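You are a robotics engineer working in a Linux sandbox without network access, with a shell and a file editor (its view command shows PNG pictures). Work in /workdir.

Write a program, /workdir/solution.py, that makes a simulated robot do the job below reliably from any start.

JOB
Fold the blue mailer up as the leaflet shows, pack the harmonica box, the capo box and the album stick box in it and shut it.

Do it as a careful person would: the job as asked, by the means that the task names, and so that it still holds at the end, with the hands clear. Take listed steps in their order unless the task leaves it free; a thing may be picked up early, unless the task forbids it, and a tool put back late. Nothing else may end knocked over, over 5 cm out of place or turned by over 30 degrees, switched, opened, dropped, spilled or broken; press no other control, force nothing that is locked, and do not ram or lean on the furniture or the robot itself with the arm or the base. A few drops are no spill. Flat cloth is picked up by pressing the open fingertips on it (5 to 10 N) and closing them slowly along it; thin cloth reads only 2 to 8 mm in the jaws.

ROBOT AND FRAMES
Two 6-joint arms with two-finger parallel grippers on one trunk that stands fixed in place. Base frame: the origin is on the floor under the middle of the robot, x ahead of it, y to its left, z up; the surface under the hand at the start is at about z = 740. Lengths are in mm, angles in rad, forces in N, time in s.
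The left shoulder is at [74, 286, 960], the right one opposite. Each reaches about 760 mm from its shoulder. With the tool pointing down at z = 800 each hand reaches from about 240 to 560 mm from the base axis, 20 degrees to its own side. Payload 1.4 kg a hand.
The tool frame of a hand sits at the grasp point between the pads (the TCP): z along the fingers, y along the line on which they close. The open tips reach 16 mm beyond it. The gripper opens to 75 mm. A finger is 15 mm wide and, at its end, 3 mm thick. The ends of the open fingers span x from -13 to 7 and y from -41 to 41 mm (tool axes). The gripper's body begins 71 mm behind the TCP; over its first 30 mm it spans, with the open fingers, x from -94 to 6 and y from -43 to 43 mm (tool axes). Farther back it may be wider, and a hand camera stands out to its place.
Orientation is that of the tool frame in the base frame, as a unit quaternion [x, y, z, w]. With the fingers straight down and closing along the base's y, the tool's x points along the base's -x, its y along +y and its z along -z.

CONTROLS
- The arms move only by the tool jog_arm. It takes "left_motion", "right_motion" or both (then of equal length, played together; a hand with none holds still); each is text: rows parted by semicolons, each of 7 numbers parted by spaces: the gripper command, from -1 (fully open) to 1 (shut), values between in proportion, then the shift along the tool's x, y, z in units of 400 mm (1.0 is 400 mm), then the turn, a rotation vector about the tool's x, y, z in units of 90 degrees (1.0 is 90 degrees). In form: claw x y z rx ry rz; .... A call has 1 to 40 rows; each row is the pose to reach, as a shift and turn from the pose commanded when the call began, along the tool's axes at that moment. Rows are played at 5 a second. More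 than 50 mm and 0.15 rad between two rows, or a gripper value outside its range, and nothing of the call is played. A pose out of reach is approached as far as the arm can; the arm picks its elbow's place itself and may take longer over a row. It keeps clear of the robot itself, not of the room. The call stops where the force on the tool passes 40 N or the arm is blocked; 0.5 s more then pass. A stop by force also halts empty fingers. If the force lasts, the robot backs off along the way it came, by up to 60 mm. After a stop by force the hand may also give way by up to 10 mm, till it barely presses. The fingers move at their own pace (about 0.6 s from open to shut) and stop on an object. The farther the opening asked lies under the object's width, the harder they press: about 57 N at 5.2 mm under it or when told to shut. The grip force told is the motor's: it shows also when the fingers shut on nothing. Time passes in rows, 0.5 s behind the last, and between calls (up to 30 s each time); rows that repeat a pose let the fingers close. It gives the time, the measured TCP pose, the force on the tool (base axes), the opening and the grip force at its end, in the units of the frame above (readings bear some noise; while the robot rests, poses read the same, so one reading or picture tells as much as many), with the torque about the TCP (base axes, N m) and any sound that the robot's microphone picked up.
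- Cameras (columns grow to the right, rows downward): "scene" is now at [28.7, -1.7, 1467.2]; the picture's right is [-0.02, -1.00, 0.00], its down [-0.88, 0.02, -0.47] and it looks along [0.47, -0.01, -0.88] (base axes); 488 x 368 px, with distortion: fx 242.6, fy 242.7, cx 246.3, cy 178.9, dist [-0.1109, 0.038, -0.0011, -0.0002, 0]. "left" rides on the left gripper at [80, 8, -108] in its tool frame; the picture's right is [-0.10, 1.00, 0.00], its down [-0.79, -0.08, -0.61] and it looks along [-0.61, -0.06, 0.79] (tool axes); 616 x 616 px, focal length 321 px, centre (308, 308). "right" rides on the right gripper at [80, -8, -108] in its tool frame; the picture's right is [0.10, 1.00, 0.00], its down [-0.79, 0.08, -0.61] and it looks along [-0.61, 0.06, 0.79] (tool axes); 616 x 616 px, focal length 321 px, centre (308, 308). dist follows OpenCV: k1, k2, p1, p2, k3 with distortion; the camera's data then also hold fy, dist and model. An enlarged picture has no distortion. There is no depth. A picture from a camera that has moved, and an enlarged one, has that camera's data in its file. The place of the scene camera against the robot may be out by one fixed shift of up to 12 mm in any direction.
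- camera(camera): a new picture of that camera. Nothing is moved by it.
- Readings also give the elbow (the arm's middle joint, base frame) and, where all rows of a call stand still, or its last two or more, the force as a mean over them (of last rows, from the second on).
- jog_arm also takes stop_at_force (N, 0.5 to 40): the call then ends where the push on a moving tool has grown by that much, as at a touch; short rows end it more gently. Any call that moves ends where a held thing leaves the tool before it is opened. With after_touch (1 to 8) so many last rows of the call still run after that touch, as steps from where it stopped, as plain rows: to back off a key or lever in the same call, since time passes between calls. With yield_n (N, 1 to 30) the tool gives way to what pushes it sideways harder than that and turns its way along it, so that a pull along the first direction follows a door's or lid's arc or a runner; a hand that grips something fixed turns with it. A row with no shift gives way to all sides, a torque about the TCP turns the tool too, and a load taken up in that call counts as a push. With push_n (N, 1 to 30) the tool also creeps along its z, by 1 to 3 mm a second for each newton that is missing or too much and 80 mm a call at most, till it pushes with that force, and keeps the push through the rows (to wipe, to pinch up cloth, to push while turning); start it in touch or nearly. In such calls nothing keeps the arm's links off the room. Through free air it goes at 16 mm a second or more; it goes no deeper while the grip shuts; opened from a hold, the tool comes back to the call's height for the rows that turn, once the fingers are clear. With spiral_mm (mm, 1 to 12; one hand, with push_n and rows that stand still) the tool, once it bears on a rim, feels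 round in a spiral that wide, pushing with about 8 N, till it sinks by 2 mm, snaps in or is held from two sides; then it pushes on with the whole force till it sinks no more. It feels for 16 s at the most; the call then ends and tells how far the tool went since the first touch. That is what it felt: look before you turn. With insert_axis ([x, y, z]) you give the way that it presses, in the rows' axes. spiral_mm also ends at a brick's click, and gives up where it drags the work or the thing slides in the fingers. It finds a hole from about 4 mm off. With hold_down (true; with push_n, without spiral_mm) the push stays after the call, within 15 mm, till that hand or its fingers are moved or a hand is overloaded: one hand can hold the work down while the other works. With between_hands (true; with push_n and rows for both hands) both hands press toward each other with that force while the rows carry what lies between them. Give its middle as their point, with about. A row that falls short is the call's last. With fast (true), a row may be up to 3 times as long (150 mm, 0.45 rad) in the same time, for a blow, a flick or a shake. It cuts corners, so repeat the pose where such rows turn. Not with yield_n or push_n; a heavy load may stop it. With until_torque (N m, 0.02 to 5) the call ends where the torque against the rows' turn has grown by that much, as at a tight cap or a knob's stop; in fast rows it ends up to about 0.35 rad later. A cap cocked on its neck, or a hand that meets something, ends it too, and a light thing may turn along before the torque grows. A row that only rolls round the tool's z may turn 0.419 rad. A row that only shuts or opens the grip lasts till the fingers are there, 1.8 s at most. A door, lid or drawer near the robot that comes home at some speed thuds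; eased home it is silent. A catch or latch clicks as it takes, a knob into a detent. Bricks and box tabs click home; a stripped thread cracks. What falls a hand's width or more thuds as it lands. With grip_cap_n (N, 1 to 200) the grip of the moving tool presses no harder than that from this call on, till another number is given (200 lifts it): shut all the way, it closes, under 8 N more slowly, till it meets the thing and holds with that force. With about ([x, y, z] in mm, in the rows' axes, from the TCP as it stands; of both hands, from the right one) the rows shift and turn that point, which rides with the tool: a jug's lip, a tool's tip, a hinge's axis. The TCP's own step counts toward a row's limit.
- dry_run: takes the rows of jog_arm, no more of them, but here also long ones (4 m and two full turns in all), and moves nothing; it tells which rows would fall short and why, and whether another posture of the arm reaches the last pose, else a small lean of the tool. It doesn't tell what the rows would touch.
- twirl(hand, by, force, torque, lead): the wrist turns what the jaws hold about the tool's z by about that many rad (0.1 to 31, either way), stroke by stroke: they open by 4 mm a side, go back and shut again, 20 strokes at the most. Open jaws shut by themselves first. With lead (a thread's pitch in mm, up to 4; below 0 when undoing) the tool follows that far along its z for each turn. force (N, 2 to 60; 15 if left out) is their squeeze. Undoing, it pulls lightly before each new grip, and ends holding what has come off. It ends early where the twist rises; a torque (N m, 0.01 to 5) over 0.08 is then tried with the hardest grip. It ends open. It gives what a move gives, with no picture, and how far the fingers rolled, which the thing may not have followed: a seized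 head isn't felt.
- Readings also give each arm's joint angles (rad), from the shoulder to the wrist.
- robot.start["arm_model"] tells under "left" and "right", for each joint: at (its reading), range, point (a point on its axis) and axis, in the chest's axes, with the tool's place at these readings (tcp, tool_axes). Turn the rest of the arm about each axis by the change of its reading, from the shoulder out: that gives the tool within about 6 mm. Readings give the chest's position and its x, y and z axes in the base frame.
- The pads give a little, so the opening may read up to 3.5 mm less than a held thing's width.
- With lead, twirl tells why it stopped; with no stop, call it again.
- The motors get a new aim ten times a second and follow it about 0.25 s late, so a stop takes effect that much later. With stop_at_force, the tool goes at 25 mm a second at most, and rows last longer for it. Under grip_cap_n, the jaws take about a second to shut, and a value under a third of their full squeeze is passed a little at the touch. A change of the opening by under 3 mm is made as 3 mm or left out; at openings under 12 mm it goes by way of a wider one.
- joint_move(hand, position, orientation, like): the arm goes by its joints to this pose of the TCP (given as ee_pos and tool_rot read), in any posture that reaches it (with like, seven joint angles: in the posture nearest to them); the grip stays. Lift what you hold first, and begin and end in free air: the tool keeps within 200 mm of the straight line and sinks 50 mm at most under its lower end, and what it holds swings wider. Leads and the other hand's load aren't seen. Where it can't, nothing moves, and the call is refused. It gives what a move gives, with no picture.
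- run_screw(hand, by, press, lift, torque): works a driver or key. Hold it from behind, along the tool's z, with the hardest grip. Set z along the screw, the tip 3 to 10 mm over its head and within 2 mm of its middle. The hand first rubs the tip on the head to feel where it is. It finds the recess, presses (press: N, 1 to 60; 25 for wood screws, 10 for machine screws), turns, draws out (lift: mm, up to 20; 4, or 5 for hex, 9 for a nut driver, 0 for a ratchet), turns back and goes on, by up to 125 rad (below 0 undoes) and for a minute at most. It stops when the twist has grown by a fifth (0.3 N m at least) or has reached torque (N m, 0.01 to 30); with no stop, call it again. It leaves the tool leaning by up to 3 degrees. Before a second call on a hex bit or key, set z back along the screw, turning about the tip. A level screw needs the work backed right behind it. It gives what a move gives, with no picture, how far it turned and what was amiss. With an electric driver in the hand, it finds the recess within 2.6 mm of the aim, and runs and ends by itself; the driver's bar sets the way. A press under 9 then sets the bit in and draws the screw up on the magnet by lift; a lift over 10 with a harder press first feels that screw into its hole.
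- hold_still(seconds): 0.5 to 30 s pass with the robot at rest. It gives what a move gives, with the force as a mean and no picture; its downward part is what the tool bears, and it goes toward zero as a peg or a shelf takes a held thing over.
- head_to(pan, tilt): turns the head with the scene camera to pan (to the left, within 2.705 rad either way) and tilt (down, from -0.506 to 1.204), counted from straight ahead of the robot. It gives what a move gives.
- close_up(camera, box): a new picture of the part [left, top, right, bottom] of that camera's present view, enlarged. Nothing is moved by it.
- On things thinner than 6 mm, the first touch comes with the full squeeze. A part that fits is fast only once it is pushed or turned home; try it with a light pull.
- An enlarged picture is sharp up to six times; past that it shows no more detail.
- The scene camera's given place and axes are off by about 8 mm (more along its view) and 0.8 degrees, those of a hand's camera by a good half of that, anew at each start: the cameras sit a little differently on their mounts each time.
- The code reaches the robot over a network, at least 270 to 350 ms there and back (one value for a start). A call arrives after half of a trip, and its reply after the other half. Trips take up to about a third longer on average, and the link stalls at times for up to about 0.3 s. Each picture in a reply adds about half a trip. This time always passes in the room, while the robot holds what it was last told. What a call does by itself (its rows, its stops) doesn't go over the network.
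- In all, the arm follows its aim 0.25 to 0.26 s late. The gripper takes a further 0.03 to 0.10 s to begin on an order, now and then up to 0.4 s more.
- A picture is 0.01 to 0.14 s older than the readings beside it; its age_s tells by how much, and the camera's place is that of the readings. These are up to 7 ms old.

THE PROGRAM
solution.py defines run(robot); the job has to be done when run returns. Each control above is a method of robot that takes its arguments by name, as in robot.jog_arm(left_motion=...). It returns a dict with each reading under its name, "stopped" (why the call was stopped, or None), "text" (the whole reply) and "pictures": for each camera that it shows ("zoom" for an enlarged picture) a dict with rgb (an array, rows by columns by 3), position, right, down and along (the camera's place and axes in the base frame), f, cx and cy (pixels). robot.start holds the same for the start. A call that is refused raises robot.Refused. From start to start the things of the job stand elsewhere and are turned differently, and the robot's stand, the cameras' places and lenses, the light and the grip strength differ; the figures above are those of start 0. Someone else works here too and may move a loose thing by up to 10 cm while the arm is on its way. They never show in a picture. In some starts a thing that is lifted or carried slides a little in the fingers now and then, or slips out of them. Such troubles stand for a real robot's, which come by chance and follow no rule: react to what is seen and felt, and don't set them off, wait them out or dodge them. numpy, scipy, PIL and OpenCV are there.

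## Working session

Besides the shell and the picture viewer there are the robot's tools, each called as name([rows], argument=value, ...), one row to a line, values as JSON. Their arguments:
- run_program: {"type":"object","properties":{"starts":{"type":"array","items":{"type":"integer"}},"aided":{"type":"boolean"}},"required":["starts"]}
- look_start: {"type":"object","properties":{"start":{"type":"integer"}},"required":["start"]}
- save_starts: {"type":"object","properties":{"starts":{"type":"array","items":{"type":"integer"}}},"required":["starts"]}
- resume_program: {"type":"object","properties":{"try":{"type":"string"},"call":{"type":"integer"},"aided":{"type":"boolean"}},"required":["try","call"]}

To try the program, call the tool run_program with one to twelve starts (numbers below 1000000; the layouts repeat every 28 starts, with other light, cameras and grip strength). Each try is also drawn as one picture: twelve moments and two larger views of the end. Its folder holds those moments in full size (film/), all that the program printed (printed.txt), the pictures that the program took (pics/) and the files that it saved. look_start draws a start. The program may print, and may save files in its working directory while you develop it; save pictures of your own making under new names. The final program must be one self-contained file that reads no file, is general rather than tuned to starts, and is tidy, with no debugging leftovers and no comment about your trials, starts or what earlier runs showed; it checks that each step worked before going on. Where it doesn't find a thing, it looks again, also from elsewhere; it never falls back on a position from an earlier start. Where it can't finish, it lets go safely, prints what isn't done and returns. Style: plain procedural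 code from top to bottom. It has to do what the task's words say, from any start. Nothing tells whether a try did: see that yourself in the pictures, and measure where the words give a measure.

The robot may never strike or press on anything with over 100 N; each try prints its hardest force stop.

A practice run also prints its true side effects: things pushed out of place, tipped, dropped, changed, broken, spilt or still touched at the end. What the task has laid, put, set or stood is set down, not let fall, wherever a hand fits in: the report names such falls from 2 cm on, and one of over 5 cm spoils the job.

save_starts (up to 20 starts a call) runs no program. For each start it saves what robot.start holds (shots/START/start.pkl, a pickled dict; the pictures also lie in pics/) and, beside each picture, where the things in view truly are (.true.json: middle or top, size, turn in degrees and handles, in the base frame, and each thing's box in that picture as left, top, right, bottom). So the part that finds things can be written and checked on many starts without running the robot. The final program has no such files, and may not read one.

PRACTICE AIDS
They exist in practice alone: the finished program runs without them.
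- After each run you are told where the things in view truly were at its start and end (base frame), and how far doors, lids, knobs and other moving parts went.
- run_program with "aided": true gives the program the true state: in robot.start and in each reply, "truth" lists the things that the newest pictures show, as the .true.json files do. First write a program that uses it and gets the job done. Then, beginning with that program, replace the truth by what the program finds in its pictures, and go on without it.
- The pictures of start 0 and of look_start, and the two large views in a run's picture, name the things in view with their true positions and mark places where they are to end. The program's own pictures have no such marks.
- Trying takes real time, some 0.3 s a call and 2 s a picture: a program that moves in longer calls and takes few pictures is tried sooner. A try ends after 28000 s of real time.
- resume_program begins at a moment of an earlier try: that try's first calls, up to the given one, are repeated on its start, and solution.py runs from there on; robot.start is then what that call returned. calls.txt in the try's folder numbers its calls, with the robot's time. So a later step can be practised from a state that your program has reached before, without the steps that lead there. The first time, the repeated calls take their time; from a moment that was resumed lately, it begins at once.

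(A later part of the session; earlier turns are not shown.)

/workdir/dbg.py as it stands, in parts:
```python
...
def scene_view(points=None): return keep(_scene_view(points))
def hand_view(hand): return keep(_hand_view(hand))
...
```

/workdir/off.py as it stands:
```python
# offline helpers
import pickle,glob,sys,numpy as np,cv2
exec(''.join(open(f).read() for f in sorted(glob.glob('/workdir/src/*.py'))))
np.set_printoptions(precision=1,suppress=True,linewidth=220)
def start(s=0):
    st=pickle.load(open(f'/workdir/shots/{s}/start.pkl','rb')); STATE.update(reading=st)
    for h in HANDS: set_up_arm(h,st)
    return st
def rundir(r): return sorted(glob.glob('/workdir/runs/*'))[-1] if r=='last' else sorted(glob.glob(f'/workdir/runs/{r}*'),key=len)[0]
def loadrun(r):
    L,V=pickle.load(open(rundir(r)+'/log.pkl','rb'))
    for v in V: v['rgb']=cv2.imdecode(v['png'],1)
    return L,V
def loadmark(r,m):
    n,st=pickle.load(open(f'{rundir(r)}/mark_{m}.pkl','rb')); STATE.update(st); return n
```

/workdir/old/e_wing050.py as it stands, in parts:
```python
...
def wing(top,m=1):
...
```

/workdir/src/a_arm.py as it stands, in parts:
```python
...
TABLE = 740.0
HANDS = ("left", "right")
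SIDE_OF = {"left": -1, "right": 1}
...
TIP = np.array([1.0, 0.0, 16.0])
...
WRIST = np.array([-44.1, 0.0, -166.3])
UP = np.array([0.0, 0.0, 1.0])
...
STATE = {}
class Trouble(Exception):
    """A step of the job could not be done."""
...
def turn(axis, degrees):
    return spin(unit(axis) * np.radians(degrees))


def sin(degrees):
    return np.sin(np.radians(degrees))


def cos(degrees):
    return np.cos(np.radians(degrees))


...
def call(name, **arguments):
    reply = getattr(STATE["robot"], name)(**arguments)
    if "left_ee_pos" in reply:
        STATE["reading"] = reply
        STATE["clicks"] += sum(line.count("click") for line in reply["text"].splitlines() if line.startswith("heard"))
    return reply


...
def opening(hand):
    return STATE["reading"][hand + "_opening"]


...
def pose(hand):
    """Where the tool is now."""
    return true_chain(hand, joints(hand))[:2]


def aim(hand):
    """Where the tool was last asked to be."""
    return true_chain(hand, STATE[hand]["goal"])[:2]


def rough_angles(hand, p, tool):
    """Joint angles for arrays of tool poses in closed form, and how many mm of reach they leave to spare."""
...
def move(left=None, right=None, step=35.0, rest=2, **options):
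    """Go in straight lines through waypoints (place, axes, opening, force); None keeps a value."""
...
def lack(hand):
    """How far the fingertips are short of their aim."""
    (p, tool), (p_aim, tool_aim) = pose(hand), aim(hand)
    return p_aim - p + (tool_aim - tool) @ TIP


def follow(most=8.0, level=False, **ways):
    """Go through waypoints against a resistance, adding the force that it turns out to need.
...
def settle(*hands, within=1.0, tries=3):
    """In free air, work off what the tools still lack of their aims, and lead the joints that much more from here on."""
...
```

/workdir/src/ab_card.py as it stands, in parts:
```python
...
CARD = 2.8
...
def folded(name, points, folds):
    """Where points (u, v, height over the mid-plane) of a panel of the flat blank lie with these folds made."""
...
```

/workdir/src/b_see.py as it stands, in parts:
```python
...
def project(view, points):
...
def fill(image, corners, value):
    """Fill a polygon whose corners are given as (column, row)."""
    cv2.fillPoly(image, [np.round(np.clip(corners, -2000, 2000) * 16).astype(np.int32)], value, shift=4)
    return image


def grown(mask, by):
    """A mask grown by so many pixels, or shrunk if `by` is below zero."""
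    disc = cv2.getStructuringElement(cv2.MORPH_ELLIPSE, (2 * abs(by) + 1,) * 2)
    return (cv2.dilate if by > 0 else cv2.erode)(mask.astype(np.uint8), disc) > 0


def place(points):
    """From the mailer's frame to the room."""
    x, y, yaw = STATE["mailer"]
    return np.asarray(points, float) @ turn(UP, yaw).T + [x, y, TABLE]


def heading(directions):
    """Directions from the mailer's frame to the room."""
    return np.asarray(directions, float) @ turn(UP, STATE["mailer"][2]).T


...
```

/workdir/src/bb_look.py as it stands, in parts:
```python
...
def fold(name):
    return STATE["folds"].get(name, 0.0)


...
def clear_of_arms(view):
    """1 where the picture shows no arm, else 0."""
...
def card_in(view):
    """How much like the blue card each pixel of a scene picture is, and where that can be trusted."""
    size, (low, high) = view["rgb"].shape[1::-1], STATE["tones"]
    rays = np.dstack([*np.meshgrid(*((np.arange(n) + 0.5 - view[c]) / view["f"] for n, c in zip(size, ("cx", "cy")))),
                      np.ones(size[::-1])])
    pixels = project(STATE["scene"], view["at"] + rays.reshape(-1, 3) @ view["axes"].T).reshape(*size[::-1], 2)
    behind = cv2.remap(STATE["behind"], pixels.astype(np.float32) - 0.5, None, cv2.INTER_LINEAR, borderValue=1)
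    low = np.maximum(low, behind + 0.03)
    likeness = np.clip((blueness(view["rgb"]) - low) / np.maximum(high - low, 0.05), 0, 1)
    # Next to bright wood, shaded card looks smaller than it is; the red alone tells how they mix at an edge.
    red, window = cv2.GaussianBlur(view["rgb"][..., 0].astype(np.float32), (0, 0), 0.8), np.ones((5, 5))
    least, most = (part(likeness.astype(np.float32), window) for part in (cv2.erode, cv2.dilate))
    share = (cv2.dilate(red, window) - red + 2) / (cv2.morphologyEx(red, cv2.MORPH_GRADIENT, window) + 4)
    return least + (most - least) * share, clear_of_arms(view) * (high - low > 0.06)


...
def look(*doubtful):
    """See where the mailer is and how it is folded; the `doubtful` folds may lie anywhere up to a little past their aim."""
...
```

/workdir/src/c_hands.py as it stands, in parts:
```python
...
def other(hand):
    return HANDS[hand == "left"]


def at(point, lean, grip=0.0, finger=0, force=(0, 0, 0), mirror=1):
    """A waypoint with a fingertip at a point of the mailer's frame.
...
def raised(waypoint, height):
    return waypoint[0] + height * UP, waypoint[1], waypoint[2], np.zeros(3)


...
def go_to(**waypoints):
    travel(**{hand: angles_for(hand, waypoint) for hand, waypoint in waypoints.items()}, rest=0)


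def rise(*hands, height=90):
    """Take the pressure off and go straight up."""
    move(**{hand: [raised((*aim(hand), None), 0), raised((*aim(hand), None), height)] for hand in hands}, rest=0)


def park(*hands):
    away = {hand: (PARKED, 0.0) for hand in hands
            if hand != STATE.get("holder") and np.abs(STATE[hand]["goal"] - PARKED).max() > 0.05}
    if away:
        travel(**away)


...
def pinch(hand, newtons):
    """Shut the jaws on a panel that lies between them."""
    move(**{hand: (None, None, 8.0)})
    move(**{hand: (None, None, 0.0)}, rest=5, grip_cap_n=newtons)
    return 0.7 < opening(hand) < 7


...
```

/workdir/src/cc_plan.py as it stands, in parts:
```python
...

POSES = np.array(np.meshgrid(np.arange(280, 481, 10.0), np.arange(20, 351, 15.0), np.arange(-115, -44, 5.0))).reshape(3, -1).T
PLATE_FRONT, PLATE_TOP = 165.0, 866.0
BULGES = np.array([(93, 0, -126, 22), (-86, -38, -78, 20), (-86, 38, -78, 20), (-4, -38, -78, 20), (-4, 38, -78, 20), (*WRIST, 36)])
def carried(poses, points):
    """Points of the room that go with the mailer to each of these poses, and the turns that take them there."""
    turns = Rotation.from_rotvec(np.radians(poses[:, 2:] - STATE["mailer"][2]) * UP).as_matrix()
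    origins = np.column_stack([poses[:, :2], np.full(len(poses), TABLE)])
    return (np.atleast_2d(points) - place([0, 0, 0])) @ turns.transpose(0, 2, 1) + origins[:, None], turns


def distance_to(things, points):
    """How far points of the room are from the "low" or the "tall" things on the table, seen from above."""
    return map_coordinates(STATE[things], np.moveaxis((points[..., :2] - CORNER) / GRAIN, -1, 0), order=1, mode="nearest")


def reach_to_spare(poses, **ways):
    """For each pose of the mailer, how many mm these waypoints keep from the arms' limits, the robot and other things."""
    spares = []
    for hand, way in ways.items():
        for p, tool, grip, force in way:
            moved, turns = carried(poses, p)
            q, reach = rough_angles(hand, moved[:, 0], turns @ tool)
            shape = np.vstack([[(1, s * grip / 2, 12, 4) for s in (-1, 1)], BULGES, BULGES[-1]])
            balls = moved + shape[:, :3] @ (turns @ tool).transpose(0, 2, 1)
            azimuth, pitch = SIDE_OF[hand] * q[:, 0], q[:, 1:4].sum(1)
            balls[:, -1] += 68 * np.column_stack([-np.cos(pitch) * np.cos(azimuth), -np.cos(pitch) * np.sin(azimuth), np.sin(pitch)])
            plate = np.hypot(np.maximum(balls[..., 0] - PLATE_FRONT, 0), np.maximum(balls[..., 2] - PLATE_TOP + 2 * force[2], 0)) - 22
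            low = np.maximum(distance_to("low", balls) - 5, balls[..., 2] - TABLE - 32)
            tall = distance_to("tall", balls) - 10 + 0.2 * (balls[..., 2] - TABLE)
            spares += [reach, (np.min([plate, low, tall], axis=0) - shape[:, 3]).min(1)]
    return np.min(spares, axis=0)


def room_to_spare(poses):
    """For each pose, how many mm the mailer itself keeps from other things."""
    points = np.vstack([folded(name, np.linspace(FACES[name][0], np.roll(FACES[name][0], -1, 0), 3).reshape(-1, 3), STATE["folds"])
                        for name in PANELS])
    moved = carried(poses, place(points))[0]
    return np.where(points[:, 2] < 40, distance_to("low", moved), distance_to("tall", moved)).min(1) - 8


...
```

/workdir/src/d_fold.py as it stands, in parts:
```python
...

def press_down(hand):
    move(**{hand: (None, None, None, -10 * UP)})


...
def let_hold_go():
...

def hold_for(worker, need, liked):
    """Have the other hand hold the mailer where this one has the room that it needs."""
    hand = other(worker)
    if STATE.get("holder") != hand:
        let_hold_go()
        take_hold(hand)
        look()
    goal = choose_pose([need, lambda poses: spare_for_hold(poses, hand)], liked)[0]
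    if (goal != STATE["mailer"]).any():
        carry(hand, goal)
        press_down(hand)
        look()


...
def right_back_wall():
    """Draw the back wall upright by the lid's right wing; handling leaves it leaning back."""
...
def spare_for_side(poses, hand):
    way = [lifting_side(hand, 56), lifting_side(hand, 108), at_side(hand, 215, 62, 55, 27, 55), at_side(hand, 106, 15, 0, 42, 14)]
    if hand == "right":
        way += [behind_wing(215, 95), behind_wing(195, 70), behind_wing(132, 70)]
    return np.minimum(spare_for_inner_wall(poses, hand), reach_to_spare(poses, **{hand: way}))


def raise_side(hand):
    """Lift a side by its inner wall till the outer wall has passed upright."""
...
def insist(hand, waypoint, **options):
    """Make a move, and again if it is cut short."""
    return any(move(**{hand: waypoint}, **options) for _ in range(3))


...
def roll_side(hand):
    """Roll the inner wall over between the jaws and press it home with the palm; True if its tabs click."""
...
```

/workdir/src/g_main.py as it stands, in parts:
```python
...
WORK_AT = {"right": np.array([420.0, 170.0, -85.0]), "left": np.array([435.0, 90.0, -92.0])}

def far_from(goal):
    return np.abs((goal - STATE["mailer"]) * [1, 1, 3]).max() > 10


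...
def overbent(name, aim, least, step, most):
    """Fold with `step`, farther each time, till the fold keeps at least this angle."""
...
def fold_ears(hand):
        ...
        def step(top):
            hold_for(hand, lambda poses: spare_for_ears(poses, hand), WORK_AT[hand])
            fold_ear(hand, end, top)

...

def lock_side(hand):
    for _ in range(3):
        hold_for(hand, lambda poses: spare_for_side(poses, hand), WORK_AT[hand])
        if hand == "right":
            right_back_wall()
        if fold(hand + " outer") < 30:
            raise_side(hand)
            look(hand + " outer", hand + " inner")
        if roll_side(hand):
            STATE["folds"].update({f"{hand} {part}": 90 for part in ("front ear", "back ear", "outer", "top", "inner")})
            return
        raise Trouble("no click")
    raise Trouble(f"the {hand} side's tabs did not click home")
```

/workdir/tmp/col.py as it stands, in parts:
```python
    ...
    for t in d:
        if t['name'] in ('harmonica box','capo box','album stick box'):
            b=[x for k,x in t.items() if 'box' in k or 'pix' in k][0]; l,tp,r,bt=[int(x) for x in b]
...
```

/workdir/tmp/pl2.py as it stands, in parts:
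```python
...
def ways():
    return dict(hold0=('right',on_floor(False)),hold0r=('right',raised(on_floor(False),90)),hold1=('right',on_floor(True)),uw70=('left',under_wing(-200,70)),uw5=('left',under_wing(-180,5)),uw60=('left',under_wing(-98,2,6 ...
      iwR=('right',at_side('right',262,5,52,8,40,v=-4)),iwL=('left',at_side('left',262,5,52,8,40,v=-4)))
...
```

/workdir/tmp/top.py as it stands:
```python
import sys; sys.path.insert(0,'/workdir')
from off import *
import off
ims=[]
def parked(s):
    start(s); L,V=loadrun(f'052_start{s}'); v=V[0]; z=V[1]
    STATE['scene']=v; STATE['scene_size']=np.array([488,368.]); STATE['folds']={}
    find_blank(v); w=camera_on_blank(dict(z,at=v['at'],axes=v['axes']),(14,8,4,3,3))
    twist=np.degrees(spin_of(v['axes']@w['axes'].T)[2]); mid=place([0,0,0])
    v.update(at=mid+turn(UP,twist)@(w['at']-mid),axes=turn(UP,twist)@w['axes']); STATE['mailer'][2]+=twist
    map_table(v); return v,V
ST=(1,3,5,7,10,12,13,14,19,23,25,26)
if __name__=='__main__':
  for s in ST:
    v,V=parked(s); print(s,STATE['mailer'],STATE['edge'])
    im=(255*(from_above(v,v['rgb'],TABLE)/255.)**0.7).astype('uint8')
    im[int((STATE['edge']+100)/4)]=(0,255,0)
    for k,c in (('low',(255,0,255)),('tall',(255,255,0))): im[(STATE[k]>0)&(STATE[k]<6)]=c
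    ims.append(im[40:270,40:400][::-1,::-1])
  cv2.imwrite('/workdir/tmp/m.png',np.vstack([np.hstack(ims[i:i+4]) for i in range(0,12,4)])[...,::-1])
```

```bash
cd /workdir && cat > src/e_pack.py <<'E'


# ---------------------------------------------------------------- packing

SIZES = {"harmonica": (108, 34, 17), "capo": (85, 45, 16), "album stick": (70, 40, 16)}
# Where each box comes down (u, v), the tilt that keeps the hand off the lid and the front wall, and how far it is then slid in u.
BERTHS = {"harmonica": (0, 27, 19, 0), "capo": (-35, -14, -7, -3), "album stick": (50, -13, -5, -5)}
CUBE = np.array([(x, y, z) for x in (-0.5, 0.5) for y in (-0.5, 0.5) for z in (-0.5, 0.5)])
COMPASS = np.array([(cos(angle), sin(angle)) for angle in range(0, 360, 10)]).T
GENTLE = 12  # N with which a box is gripped


def coloured(view, name):
    """Where a picture has the colour of a box: red, yellow or green."""
    logs = np.log(cv2.GaussianBlur(view["rgb"].astype(np.float32), (0, 0), 0.8) + 4)
    red, yellow = logs[..., 0] - logs[..., 1], logs[..., 1] - logs[..., 2]
    return {"harmonica": (red > 0.8) & (red > yellow), "capo": (yellow > 1.2) & (red > 0) & (red < 0.8),
            "album stick": (red < -0.15) & (yellow > 0.25)}[name]


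def patches(view, name, scale):
    """The outlines of the patches of a box's colour that are large enough, in a picture with `scale` pixels a mm."""
    mask = grown(coloured(view, name), -1)
    mask = grown(grown(mask, 2 + int(3 * scale)), -1 - int(3 * scale))
    outlines = cv2.findContours(mask.astype(np.uint8), cv2.RETR_EXTERNAL, cv2.CHAIN_APPROX_NONE)[0]
    return [outline[:, 0] + 0.5 for outline in outlines if cv2.contourArea(outline) > 500 * scale ** 2]


def fit_box(view, outline, size, posed, guess, spread):
    """The values for which `posed` gives the middle and axes of a box with this outline, and the misfit in pixels."""
    reaches = (outline @ COMPASS).max(0) + 0.5

    def gaps(values):
        middle, box = posed(values)
        return np.r_[(project(view, middle + CUBE * size @ box.T) @ COMPASS).max(0) - reaches, (values - guess) / spread]

    fit = least_squares(gaps, guess, loss="soft_l1", x_scale=spread, max_nfev=25)
    return fit.x, np.abs(fit.fun[:len(reaches)]).mean()


def lying_box(view, name, near):
    """The place, heading and size of a box that lies in this picture, flat or on its side; None if it is not there."""
    length, width, height = SIZES[name]
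    scale = view["f"] / ((near - view["at"]) @ view["axes"][:, 2])
    found = [(2.5, None)]
    for outline in patches(view, name, scale):
        rays = np.column_stack([(outline - [view["cx"], view["cy"]]) / view["f"], np.ones(len(outline))]) @ view["axes"].T
        spots = view["at"] + rays * (TABLE + 16 - view["at"][2]) / np.minimum(rays[:, 2:], -0.05)
        (x, y), sides, angle = cv2.minAreaRect(spots[:, :2].astype(np.float32))
        if 0.7 * length < max(sides) < 1.6 * length:
            for size, doubt in (((length, width, height), 0), ((length, height, width), 0.7)):
                def posed(values):
                    return np.r_[values[:2], TABLE + values[3] + size[2] / 2], turn(UP, values[2])

                values, misfit = fit_box(view, outline, size, posed, np.array([x, y, angle + 90 * (sides[0] < sides[1]), 6]),
                                         np.array([50, 50, 50, 0.8]))
                found.append((misfit / scale + doubt, {"middle": posed(values)[0], "heading": values[2], "size": size}))
    return min(found, key=lambda entry: entry[0])[1]


def search_table(name):
    """Look for a box all over the table that the right hand reaches."""
    for x, y, half in ((380, -270, 250), (380, 60, 250), (300, -400, 150), (500, -400, 150), (300, -150, 150), (500, -150, 150)):
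        middle = np.array([x, y, TABLE])
        box = lying_box(scene_view(middle + 2 * half * CUBE * [0.8, 1, 0]), name, middle)
        if box is not None:
            return box
    return None


def on_box(box, turned, pitch, height=0.0):
    """The open jaws round a lying box, with their tips this high above what it lies on."""
    tool = turn(UP, box["heading"] + turned) @ np.diag([1.0, -1, -1]) @ turn([0, 1, 0], -pitch)
    tips = box["middle"] + UP * (height - box["size"][2] / 2 + 6 * abs(sin(pitch)))
    return tips - tool @ TIP, tool, box["size"][1] + 16.0, np.zeros(3)


def way_to_take(box):
    """From which end and with what pitch the right hand gets at a box best."""
    def spare(way):
        waypoints = [on_box(box, *way, height) for height in (0, 110)]
        return min(min(room_of_arm("right", p[None], tool[None], grip, -5)[0] for p, tool, grip, _ in waypoints), 15) - abs(way[1] - 15) / 2

    return max(((turned, pitch) for turned in (0, 180) for pitch in (15, 20, 25, 10, 5, 30)), key=spare)


def sight_box(name):
    """Bring the right hand over a box; gives the box as the hand's camera sees it and the way to take it."""
    box = search_table(name)
    for height in (110, 70, 70, 70):
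        if box is None:
            return None
        way, expected = way_to_take(box), box["middle"]
        go_to(right=on_box(box, *way, height))
        settle("right", within=4)
        seen = lying_box(hand_view("right"), name, expected)
        if seen is not None:
            seen["heading"] += 180 * round((box["heading"] - seen["heading"]) / 180)
            if height < 100 and np.linalg.norm(seen["middle"] - expected) < 15 and abs(seen["heading"] - box["heading"]) < 15:
                return seen, way
        box = seen
    return None


def holds(box):
    return -5 < opening("right") - box["size"][1] < 3


def pick_box(name):
    """Take a box by its long sides and lift it; gives the box with its place in the jaws, or None."""
    sighted = sight_box(name)
    if sighted is None:
        return None
    box, way = sighted
    move(right=on_box(box, *way, box["size"][2] + 8))
    settle("right", within=1.5)
    move(right=[on_box(box, *way), (None, None, None, -4 * UP)], step=8, rest=3)
    move(right=raised(on_box(box, *way), -np.clip(lack("right")[2], -9, 5)))
    move(right=(None, None, 0.0), rest=8, grip_cap_n=GENTLE)
    STATE["set down at"] = aim("right")
    if not holds(box):
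        move(right=(None, None, box["size"][1] + 16.0), rest=4)
    move(right=[raised((*STATE["set down at"], None), height) for height in (20, 110)], step=15)
    p, tool, _, _ = on_box(box, *way)
    x, _, z = (box["middle"] - p) @ tool
    return dict(box, held=np.array([x, z, way[1]])) if holds(box) else None


def see_in_jaws(name, box):
    """Measure how far a box has slid or swung in the jaws."""
    view, (p, tool) = hand_view("right"), pose("right")

    def posed(values):
        return p + tool @ [values[0], 0, values[1]], tool @ turn([0, 1, 0], values[2])

    fits = [fit_box(view, outline, box["size"], posed, box["held"], np.array([4.0, 2, 4])) for outline in patches(view, name, 2.3)]
    box["held"] = min([(box["held"], 6), *fits], key=lambda fit: fit[1])[0]


def in_berth(name, box, height=0.0, shift=0.0, grip=0.0):
    """The right hand with a held box this high over its berth, on the line along which it goes in."""
    u, v, tilt, _ = BERTHS[name]
    x, z, pitch = box["held"]
    tool = at((0, 0, 0), (0, tilt, np.clip(pitch, 8, 26)))[1]
    rests = CARD + (box["size"][1] * abs(sin(tilt)) + box["size"][2] * cos(tilt)) / 2
    middle = place([u + shift, v - min(max(height - 10, 0), 70) * max(sin(tilt), 0), rests + height])
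    return middle - tool @ [x, 0, z], tool, grip, np.zeros(3)


def spare_for_packing(poses):
    spares = []
    for name, size in SIZES.items():
        way = [in_berth(name, {"size": size, "held": (0, 8, 15)}, *stage) for stage in ((0, 0), (95, 0), (95, 190 - BERTHS[name][0]))]
        spares.append(reach_to_spare(poses, right=way))
        # The motor at the wrist stands out away from the shoulder and has to stay before the lid.
        wrist = way[0][0] + way[0][1] @ WRIST
        moved, turns = carried(poses, wrist)
        outward = (moved[:, 0] - STATE["right"]["point"][0]) * [1, 1, 0]
        toward_lid = (outward * (turns @ heading([0, 1, 0]))).sum(1) / np.linalg.norm(outward, axis=1)
        spares.append(28 - (wrist - place([0, 0, 0])) @ heading([0, 1, 0]) - 100 * np.maximum(toward_lid, 0))
    return np.min(spares, axis=0)


def place_box(name, box):
    """Carry a held box over its berth, set it down there and let go."""
    for _ in range(3):
        before = STATE["mailer"]
        go_to(right=in_berth(name, box, 95, 190 - BERTHS[name][0]))
        look()
        if not far_from(before, 30):
            break
    insist("right", in_berth(name, box, 95), step=25)
    see_in_jaws(name, box)
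    shift, height = 0, 95
    for height in (80, 28, 10):
        if holds(box):
            insist("right", in_berth(name, box, height), step=12)
            settle("right", within=1.5 + height / 10, tries=2)
            if lack("right")[2] < -7:
                break
    else:
        height, shift = 0, BERTHS[name][3]
    if holds(box):
        insist("right", [in_berth(name, box, height), (None, None, None, -3 * UP)], step=5, rest=3)
        insist("right", in_berth(name, box, height, shift), step=3)
    loose_grip = box["size"][1] + 7.0
    move(right=(None, None, loose_grip), rest=4, grip_cap_n=200)
    move(right=[in_berth(name, box, max(height, above), shift, loose_grip) for above in (10, 25, 80, 95)], step=12, rest=0)
    move(right=in_berth(name, box, 95, 190 - BERTHS[name][0], loose_grip), rest=0)


def unpacked():
    """The boxes that the scene camera does not see in the mailer."""
    mouth = place([(-95, -58, 75), (95, -58, 75), (95, 58, 75), (-95, 58, 75)])
    view = scene_view(mouth)
    inside = fill(np.zeros(view["rgb"].shape[:2], np.uint8), project(view, mouth), 1) > 0
    return [name for name in SIZES if (grown(coloured(view, name), -1) & inside).sum() < 0.015 * inside.sum()]
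E
cat > src/f_shut.py <<'E'


# ---------------------------------------------------------------- wings, flap and lid

def on_wing(hand, angle, radius=52, newtons=0.0):
    """The shut fingertips on the outside of a wing of the lid."""
    side, name = SIDE_OF[hand], hand + " wing"
    lean = -90, -np.interp(angle, [90, 155], [55, 45]), np.interp(angle, [0, 90, 155], [18, 32, 50])
    u, v, z = folded(name, [side * (92 + radius), 192, -4], {**STATE["folds"], name: angle})
    return at((side * u, v, z), lean, force=newtons * np.array([-sin(angle), -cos(angle), 0]), mirror=side)


def before_wing(angle, radius=48, newtons=0.0):
    """The left hand's shut fingertips on the inside of the left wing."""
    spot = folded("left wing", [-92 - radius, 198, 5], {**STATE["folds"], "left wing": angle})
    return at(spot, (-90, 55, 42), force=(0, newtons, 0))


def flatten_wing(top):
    """Push the left wing back level with the lid, out of the way of the side that rises past it."""
    start = fold("left wing")
    go_to(left=before_wing(start + 5, 125))
    move(left=[before_wing(start + 20, 95), before_wing(start + 22)])
    follow(2, left=[before_wing(angle, 48, 1) for angle in (start, (start + top) / 2, top, top)])
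    call("hold_still", seconds=4)
    move(left=[before_wing(18), before_wing(18, 125)], step=20)
    park("left")
    STATE["folds"]["left wing"] = 2


def spare_for_wing(poses, hand):
    return reach_to_spare(poses, **{hand: [raised(on_wing(hand, 10, 110), 30), *(on_wing(hand, angle) for angle in (-22, 90, 155))]})


def fold_wing(hand, top):
    start = fold(hand + " wing")
    press_down(other(hand), 18)
    go_to(**{hand: raised(on_wing(hand, min(start + 10, 30), 110), 30)})
    move(**{hand: [on_wing(hand, min(start - 15, 30), 95), on_wing(hand, start - 22, 54)]})
    settle(hand, within=2)
    angles = np.r_[np.arange(start + 5, top - 6, 16), top, top]
    follow(4, **{hand: [on_wing(hand, angle, 52, np.clip((angle - start) / 10, 0, 2.4)) for angle in angles]})
    call("hold_still", seconds=6)
    move(**{hand: [*(on_wing(hand, *stage) for stage in ((120, 52, 1), (95,), (70,), (55, 60))),
                   at((190, 0, 170), (-90, -50, 20), mirror=SIDE_OF[hand])]})
    park(hand)
    press_down(other(hand))
    STATE["folds"][hand + " wing"] = 90


def on_flap(angle, grip, u=64, radius=32, newtons=0.0, lid=0.0):
    """The right hand's jaws round the flap, from its side."""
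    folds = {**STATE["folds"], "flap": angle, "lid": lid}
    return at(folded("flap", [u, 245.5 + radius, 0], folds), (0, fold("back") - 90 + lid + angle, 68), grip, force=-newtons * UP)


def spare_for_flap(poses):
    return reach_to_spare(poses, right=[on_flap(0, 40, 135, 45), on_flap(0, 40), on_flap(55, 0), on_flap(112, 0), on_flap(60, 25, 140, 55)])


def fold_flap(top):
    """Grip the flap, fold it far over while bearing down on the lid and let it spring back."""
    start, lid, rest = fold("flap"), fold("lid"), 0.66 * top - 12
    go_to(right=on_flap(start, 40, 135, 45, 0, lid))
    settle("right", within=2)
    move(right=on_flap(start, 40, lid=lid), step=20)
    settle("right", within=2)
    if pinch("right", 200):
        for angle in np.linspace(start, top, 6):
            insist("right", on_flap(angle, 0, newtons=4, lid=-min(angle - start, 40) / 10), rest=1)
        call("hold_still", seconds=6)
        move(right=[on_flap(angle, 0, newtons=2) for angle in np.linspace(top - 10, rest, 4)])
        start, lid = rest, 0
    move(right=on_flap(start, 25, lid=lid), rest=3)
    move(right=on_flap(start, 25, 140, 55, 0, lid), step=15)
    park("right")
    STATE["folds"].update(flap=start, lid=lid)


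# The way in which the flap is tucked in: lid angle, flap angle, the hand's tilt, its opening and its push.
TUCK = ((8, 80, 5, 50, 1.5), (16, 88, 5, 50, 2.5), (24, 96, 5, 47, 3), (32, 103, 5, 47, 3.5), (40, 109, 8, 49, 3.5),
        (46, 112, 12, 49, 3.5), (52, 112, 16, 49, 3.5), (58, 111, 20, 50, 3.5), (63, 108, 22, 54, 3.5), (67, 106, 24, 54, 3.5))


def astride_flap(hand, lid, flap, tilt, grip, newtons=0.0):
    """One fingertip on the flap and the other behind the lid, pushing toward the lid's hinge."""
    spot = folded("flap", [0, 287.5, -2.5], {**STATE["folds"], "lid": lid, "flap": flap})
    return at(spot, (0, tilt, 25), grip, 1, newtons * np.array([0, 0.8 * sin(lid), -cos(0.8 * lid)]), SIDE_OF[hand])


def on_lid(hand, lid, tilt=0, grip=72, newtons=3.0):
    spot = folded("lid", [0, 206, -2.5], {**STATE["folds"], "lid": lid})
    return at(spot, (0, tilt, 25), grip, -1, newtons * np.array([0, -cos(lid), -sin(lid)]), SIDE_OF[hand])


def spare_for_lid(poses, hand):
    return reach_to_spare(poses, **{hand: [raised(astride_flap(hand, 0, 60, 5, 50), 40), astride_flap(hand, *TUCK[-1]), on_lid(hand, 93)]})


def shut_lid(hand):
    """Bend the flap on while the lid goes down, so that it enters behind the front wall, and press the lid home."""
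    lid, flap = fold("lid"), fold("flap")
    if lid < 72:
        first = astride_flap(hand, lid, flap, 5, 50)
        go_to(**{hand: raised(first, 40)})
        move(**{hand: raised(first, 10)})
        settle(hand, within=1.5)
        stages = [(lid + 2, flap + 4, 5, 50, 0.5), *((max(angle, min(lid, 36)), *rest) for angle, *rest in TUCK if rest[0] > flap + 6)]
        follow(5, **{hand: [astride_flap(hand, *stage) for stage in stages]})
        move(**{hand: [on_lid(hand, 68, 15, 58), on_lid(hand, 69, 5)]}, step=5)
    else:
        go_to(**{hand: raised(on_lid(hand, lid), 50)})
    follow(6, **{hand: [on_lid(hand, angle) for angle in (74, 80, 85, 90, 92, 94) if angle > lid - 5]})
    call("hold_still", seconds=8)
    move(**{hand: on_lid(hand, 80, newtons=0)}, step=3)
    rise(hand)
    park(hand)
E
python3 - <<'E'
s=open('src/cc_plan.py').read()
a=s.index('def reach_to_spare'); b=s.index('def room_to_spare')
s=s[:a]+'''def room_of_arm(hand, p, tool, grip, push, things=False):
    """For arrays of tool poses, how many mm the arm keeps from its limits and the robot, and if asked from other things."""
    q, reach = rough_angles(hand, p, tool)
    shape = np.vstack([[(1, s * grip / 2, 12, 4) for s in (-1, 1)], BULGES, BULGES[-1]])
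    balls = p[:, None] + shape[:, :3] @ tool.transpose(0, 2, 1)
    azimuth, pitch = SIDE_OF[hand] * q[:, 0], q[:, 1:4].sum(1)
    balls[:, -1] += 68 * np.column_stack([-np.cos(pitch) * np.cos(azimuth), -np.cos(pitch) * np.sin(azimuth), np.sin(pitch)])
    gaps = [np.hypot(np.maximum(balls[..., 0] - PLATE_FRONT, 0), np.maximum(balls[..., 2] - PLATE_TOP + 2 * push, 0)) - 22]
    if things:
        gaps += [np.maximum(distance_to("low", balls) - 5, balls[..., 2] - TABLE - 32),
                 distance_to("tall", balls) - 10 + 0.2 * (balls[..., 2] - TABLE)]
    return np.minimum(reach, (np.min(gaps, axis=0) - shape[:, 3]).min(1))


def reach_to_spare(poses, **ways):
    """For each pose of the mailer, how many mm these waypoints keep from the arms' limits, the robot and other things."""
    spares = []
    for hand, way in ways.items():
        for p, tool, grip, force in way:
            moved, turns = carried(poses, p)
            spares.append(room_of_arm(hand, moved[:, 0], turns @ tool, grip, force[2], True))
    return np.min(spares, axis=0)


'''+s[b:]
s=s.replace('np.arange(-115, -44, 5.0)','np.arange(-130, -44, 5.0)')
open('src/cc_plan.py','w').write(s)
s=open('src/d_fold.py').read()
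s=s.replace('''def press_down(hand):
    move(**{hand: (None, None, None, -10 * UP)})''','''def press_down(hand, newtons=10):
    move(**{hand: (None, None, None, -newtons * UP)})''')
s=s.replace('''def hold_for(worker, need, liked):
    """Have the other hand hold the mailer where this one has the room that it needs."""
    hand = other(worker)
''','''def hold_with(hand, need, liked=None):
    """Have a hand hold the mailer, at a place that has the room needed for the next step."""
''')
open('src/d_fold.py','w').write(s)
s=open('src/g_main.py').read()
s=s.replace('''def far_from(goal):
    return np.abs((goal - STATE["mailer"]) * [1, 1, 3]).max() > 10''','''def far_from(goal, by=10):
    return np.abs((goal - STATE["mailer"]) * [1, 1, 3]).max() > by''')
s=s.replace('hold_for(hand, lambda','hold_with(other(hand), lambda')
a=s.index('def lock_side')
s=s[:a]+'''def lock_side(hand):
    def hold():
        hold_with(other(hand), lambda poses: spare_for_side(poses, hand), WORK_AT[hand])

    parts = [f"{hand} {part}" for part in ("outer", "top", "inner")]
    hold()
    if hand == "right" and fold("back") < 85:
        right_back_wall()
    for top in (-14, -24, -34):
        if hand == "left" and fold("left wing") > 6:
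            flatten_wing(top)
            look("left wing")
    for _ in range(5):
        if fold(hand + " outer") < 30:
            raise_side(hand)
            look(hand + " outer", hand + " inner")
        elif roll_side(hand):
            STATE["folds"].update(dict.fromkeys([*parts, hand + " front ear", hand + " back ear"], 90))
            return
        else:
            STATE["folds"].update(zip(parts, (51, 37, 77)))
            look(hand + " outer")
        hold()
    raise Trouble(f"the {hand} side's tabs did not click home")


def pack():
    """Put each box into its berth, and look whether it is there."""
    STATE["packing"] = True
    for _ in range(12):
        if STATE.get("holder") or spare_for_packing(STATE["mailer"][None])[0] < -8:
            hold_with("right", spare_for_packing)
            let_hold_go()
        park(*HANDS)
        look()
        left = unpacked()
        if not left:
            return
        box = pick_box(left[0])
        if box is not None:
            place_box(left[0], box)
        STATE.pop("set down at", None)
    raise Trouble(f"the {left[0]} box did not get into the mailer")


def fold_wings():
    for hand in HANDS:
        def step(top):
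            hold_with(other(hand), lambda poses: spare_for_wing(poses, hand), WORK_AT[hand])
            fold_wing(hand, top)

        overbent(hand + " wing", 156, 86, step, 166)


def shut():
    def spare(poses):
        return np.minimum(spare_for_flap(poses), np.maximum(*(spare_for_lid(poses, hand) for hand in HANDS)))

    hold_with("left", spare)
    let_hold_go()
    look()
    overbent("flap", 108, 52, fold_flap, 114)
    for _ in range(4):
        shut_lid(max(HANDS, key=lambda hand: spare_for_lid(STATE["mailer"][None], hand)[0]))
        STATE["folds"].update(lid=75, flap=66)
        look("lid")
        if fold("lid") > 86:
            return
    raise Trouble("the lid does not stay shut")
'''
open('src/g_main.py','w').write(s)
s=open('src/bb_look.py').read()
s=s.replace('''    return least + (most - least) * share, clear_of_arms(view) * (high - low > 0.06)''','''    trusted = (clear_of_arms(view) * (high - low > 0.06)).astype(np.float32)
    if STATE.get("packing"):
        load = project(view, place([(u, v, z) for u in (-88, 88) for v in (-40, 52) for z in (12, 24)]))
        fill(trusted, cv2.convexHull(load.astype(np.float32))[:, 0], 0.0)
    return least + (most - least) * share, trusted''')
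open('src/bb_look.py','w').write(s)
E
cat > tmp/bx.py <<'E'
import sys; sys.path.insert(0,'/workdir'); sys.path.insert(0,'/workdir/tmp')
from top import *
import json,time
for s in (1,3,5,7,10,12,13,14,19,23,25,26):
    v,V=parked(s); z=V[-1]
    if 'hand' in z: continue
    z=dict(z,at=v['at'],axes=v['axes']); out=[]
    t0=time.time()
    for n in SIZES:
        t=z['truth'].get(n+' box'); b=lying_box(z,n,np.array([380,-270,740.]))
        out.append('none' if b is None else f"{b['middle']-t['centre']} {(b['heading']-t['yaw']+90)%180-90:.1f} {b['size'][1]}")
    print(s,*out,'%.1fs'%(time.time()-t0))
E
python3 tmp/bx.py
```

```text
1 [-2.9 -0.9 -1.9] -1.0 34 [-1.4 -1.5 -4.6] -0.2 45 [-1.7 -0.6 -2.3] -0.1 40 0.0s
3 [-8.5  3.2 -2.7] 0.4 34 [ -2.7  -1.8 -16.5] 0.6 45 [-7.7  1.  -2.2] 1.7 40 0.0s
5 [ 4.1  1.  -3.3] -0.1 34 [  7.7  -3.4 -11. ] -0.3 45 [ 4.8 -0.1 -2.6] -1.9 40 0.0s
10 [ -0.8 -18.   -2.5] -0.1 34 [  4.7 -23.  -18.4] -0.4 45 [ -0.8 -18.2  -2.2] -0.1 40 0.0s
12 [ 2.7  1.2 -1.7] -0.8 34 [ 3.6 -0.3 -4.4] 0.4 45 [ 2.2  0.3 -2.5] -0.2 40 0.0s
13 [-1.9  7.3 -1.8] -0.9 34 [ 0.2  5.6 -8.5] -0.2 45 [-3.5  8.1 -1.9] -0.4 40 0.0s
14 [-5.8 -7.6 -1.8] 0.7 34 [ -2.  -11.6 -10.2] 1.2 45 [-5.7 -9.3 -2.5] 1.0 40 0.0s
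19 [ 4.2 -2.1 -2.3] 0.8 34 [  8.6  -5.7 -12.8] 1.1 45 [ 4.6 -2.9 -2.6] 1.5 40 0.0s
23 [ -6.3 -23.5  -1.8] 1.1 34 [ -1.  -27.6 -13.5] 1.3 45 [ -5.4 -22.9  -2.3] 1.2 40 0.0s
25 [-6.4  6.9 -1.4] 0.7 34 [-4.   7.1 -3.8] 0.7 45 [-4.2  7.6 -2.3] 0.5 40 0.0s
26 [12.7  0.5 -1.5] -0.3 34 [ 19.7  -0.9 -11.7] 3.7 45 [15.1  0.6 -2.7] 2.9 40 0.0s
```

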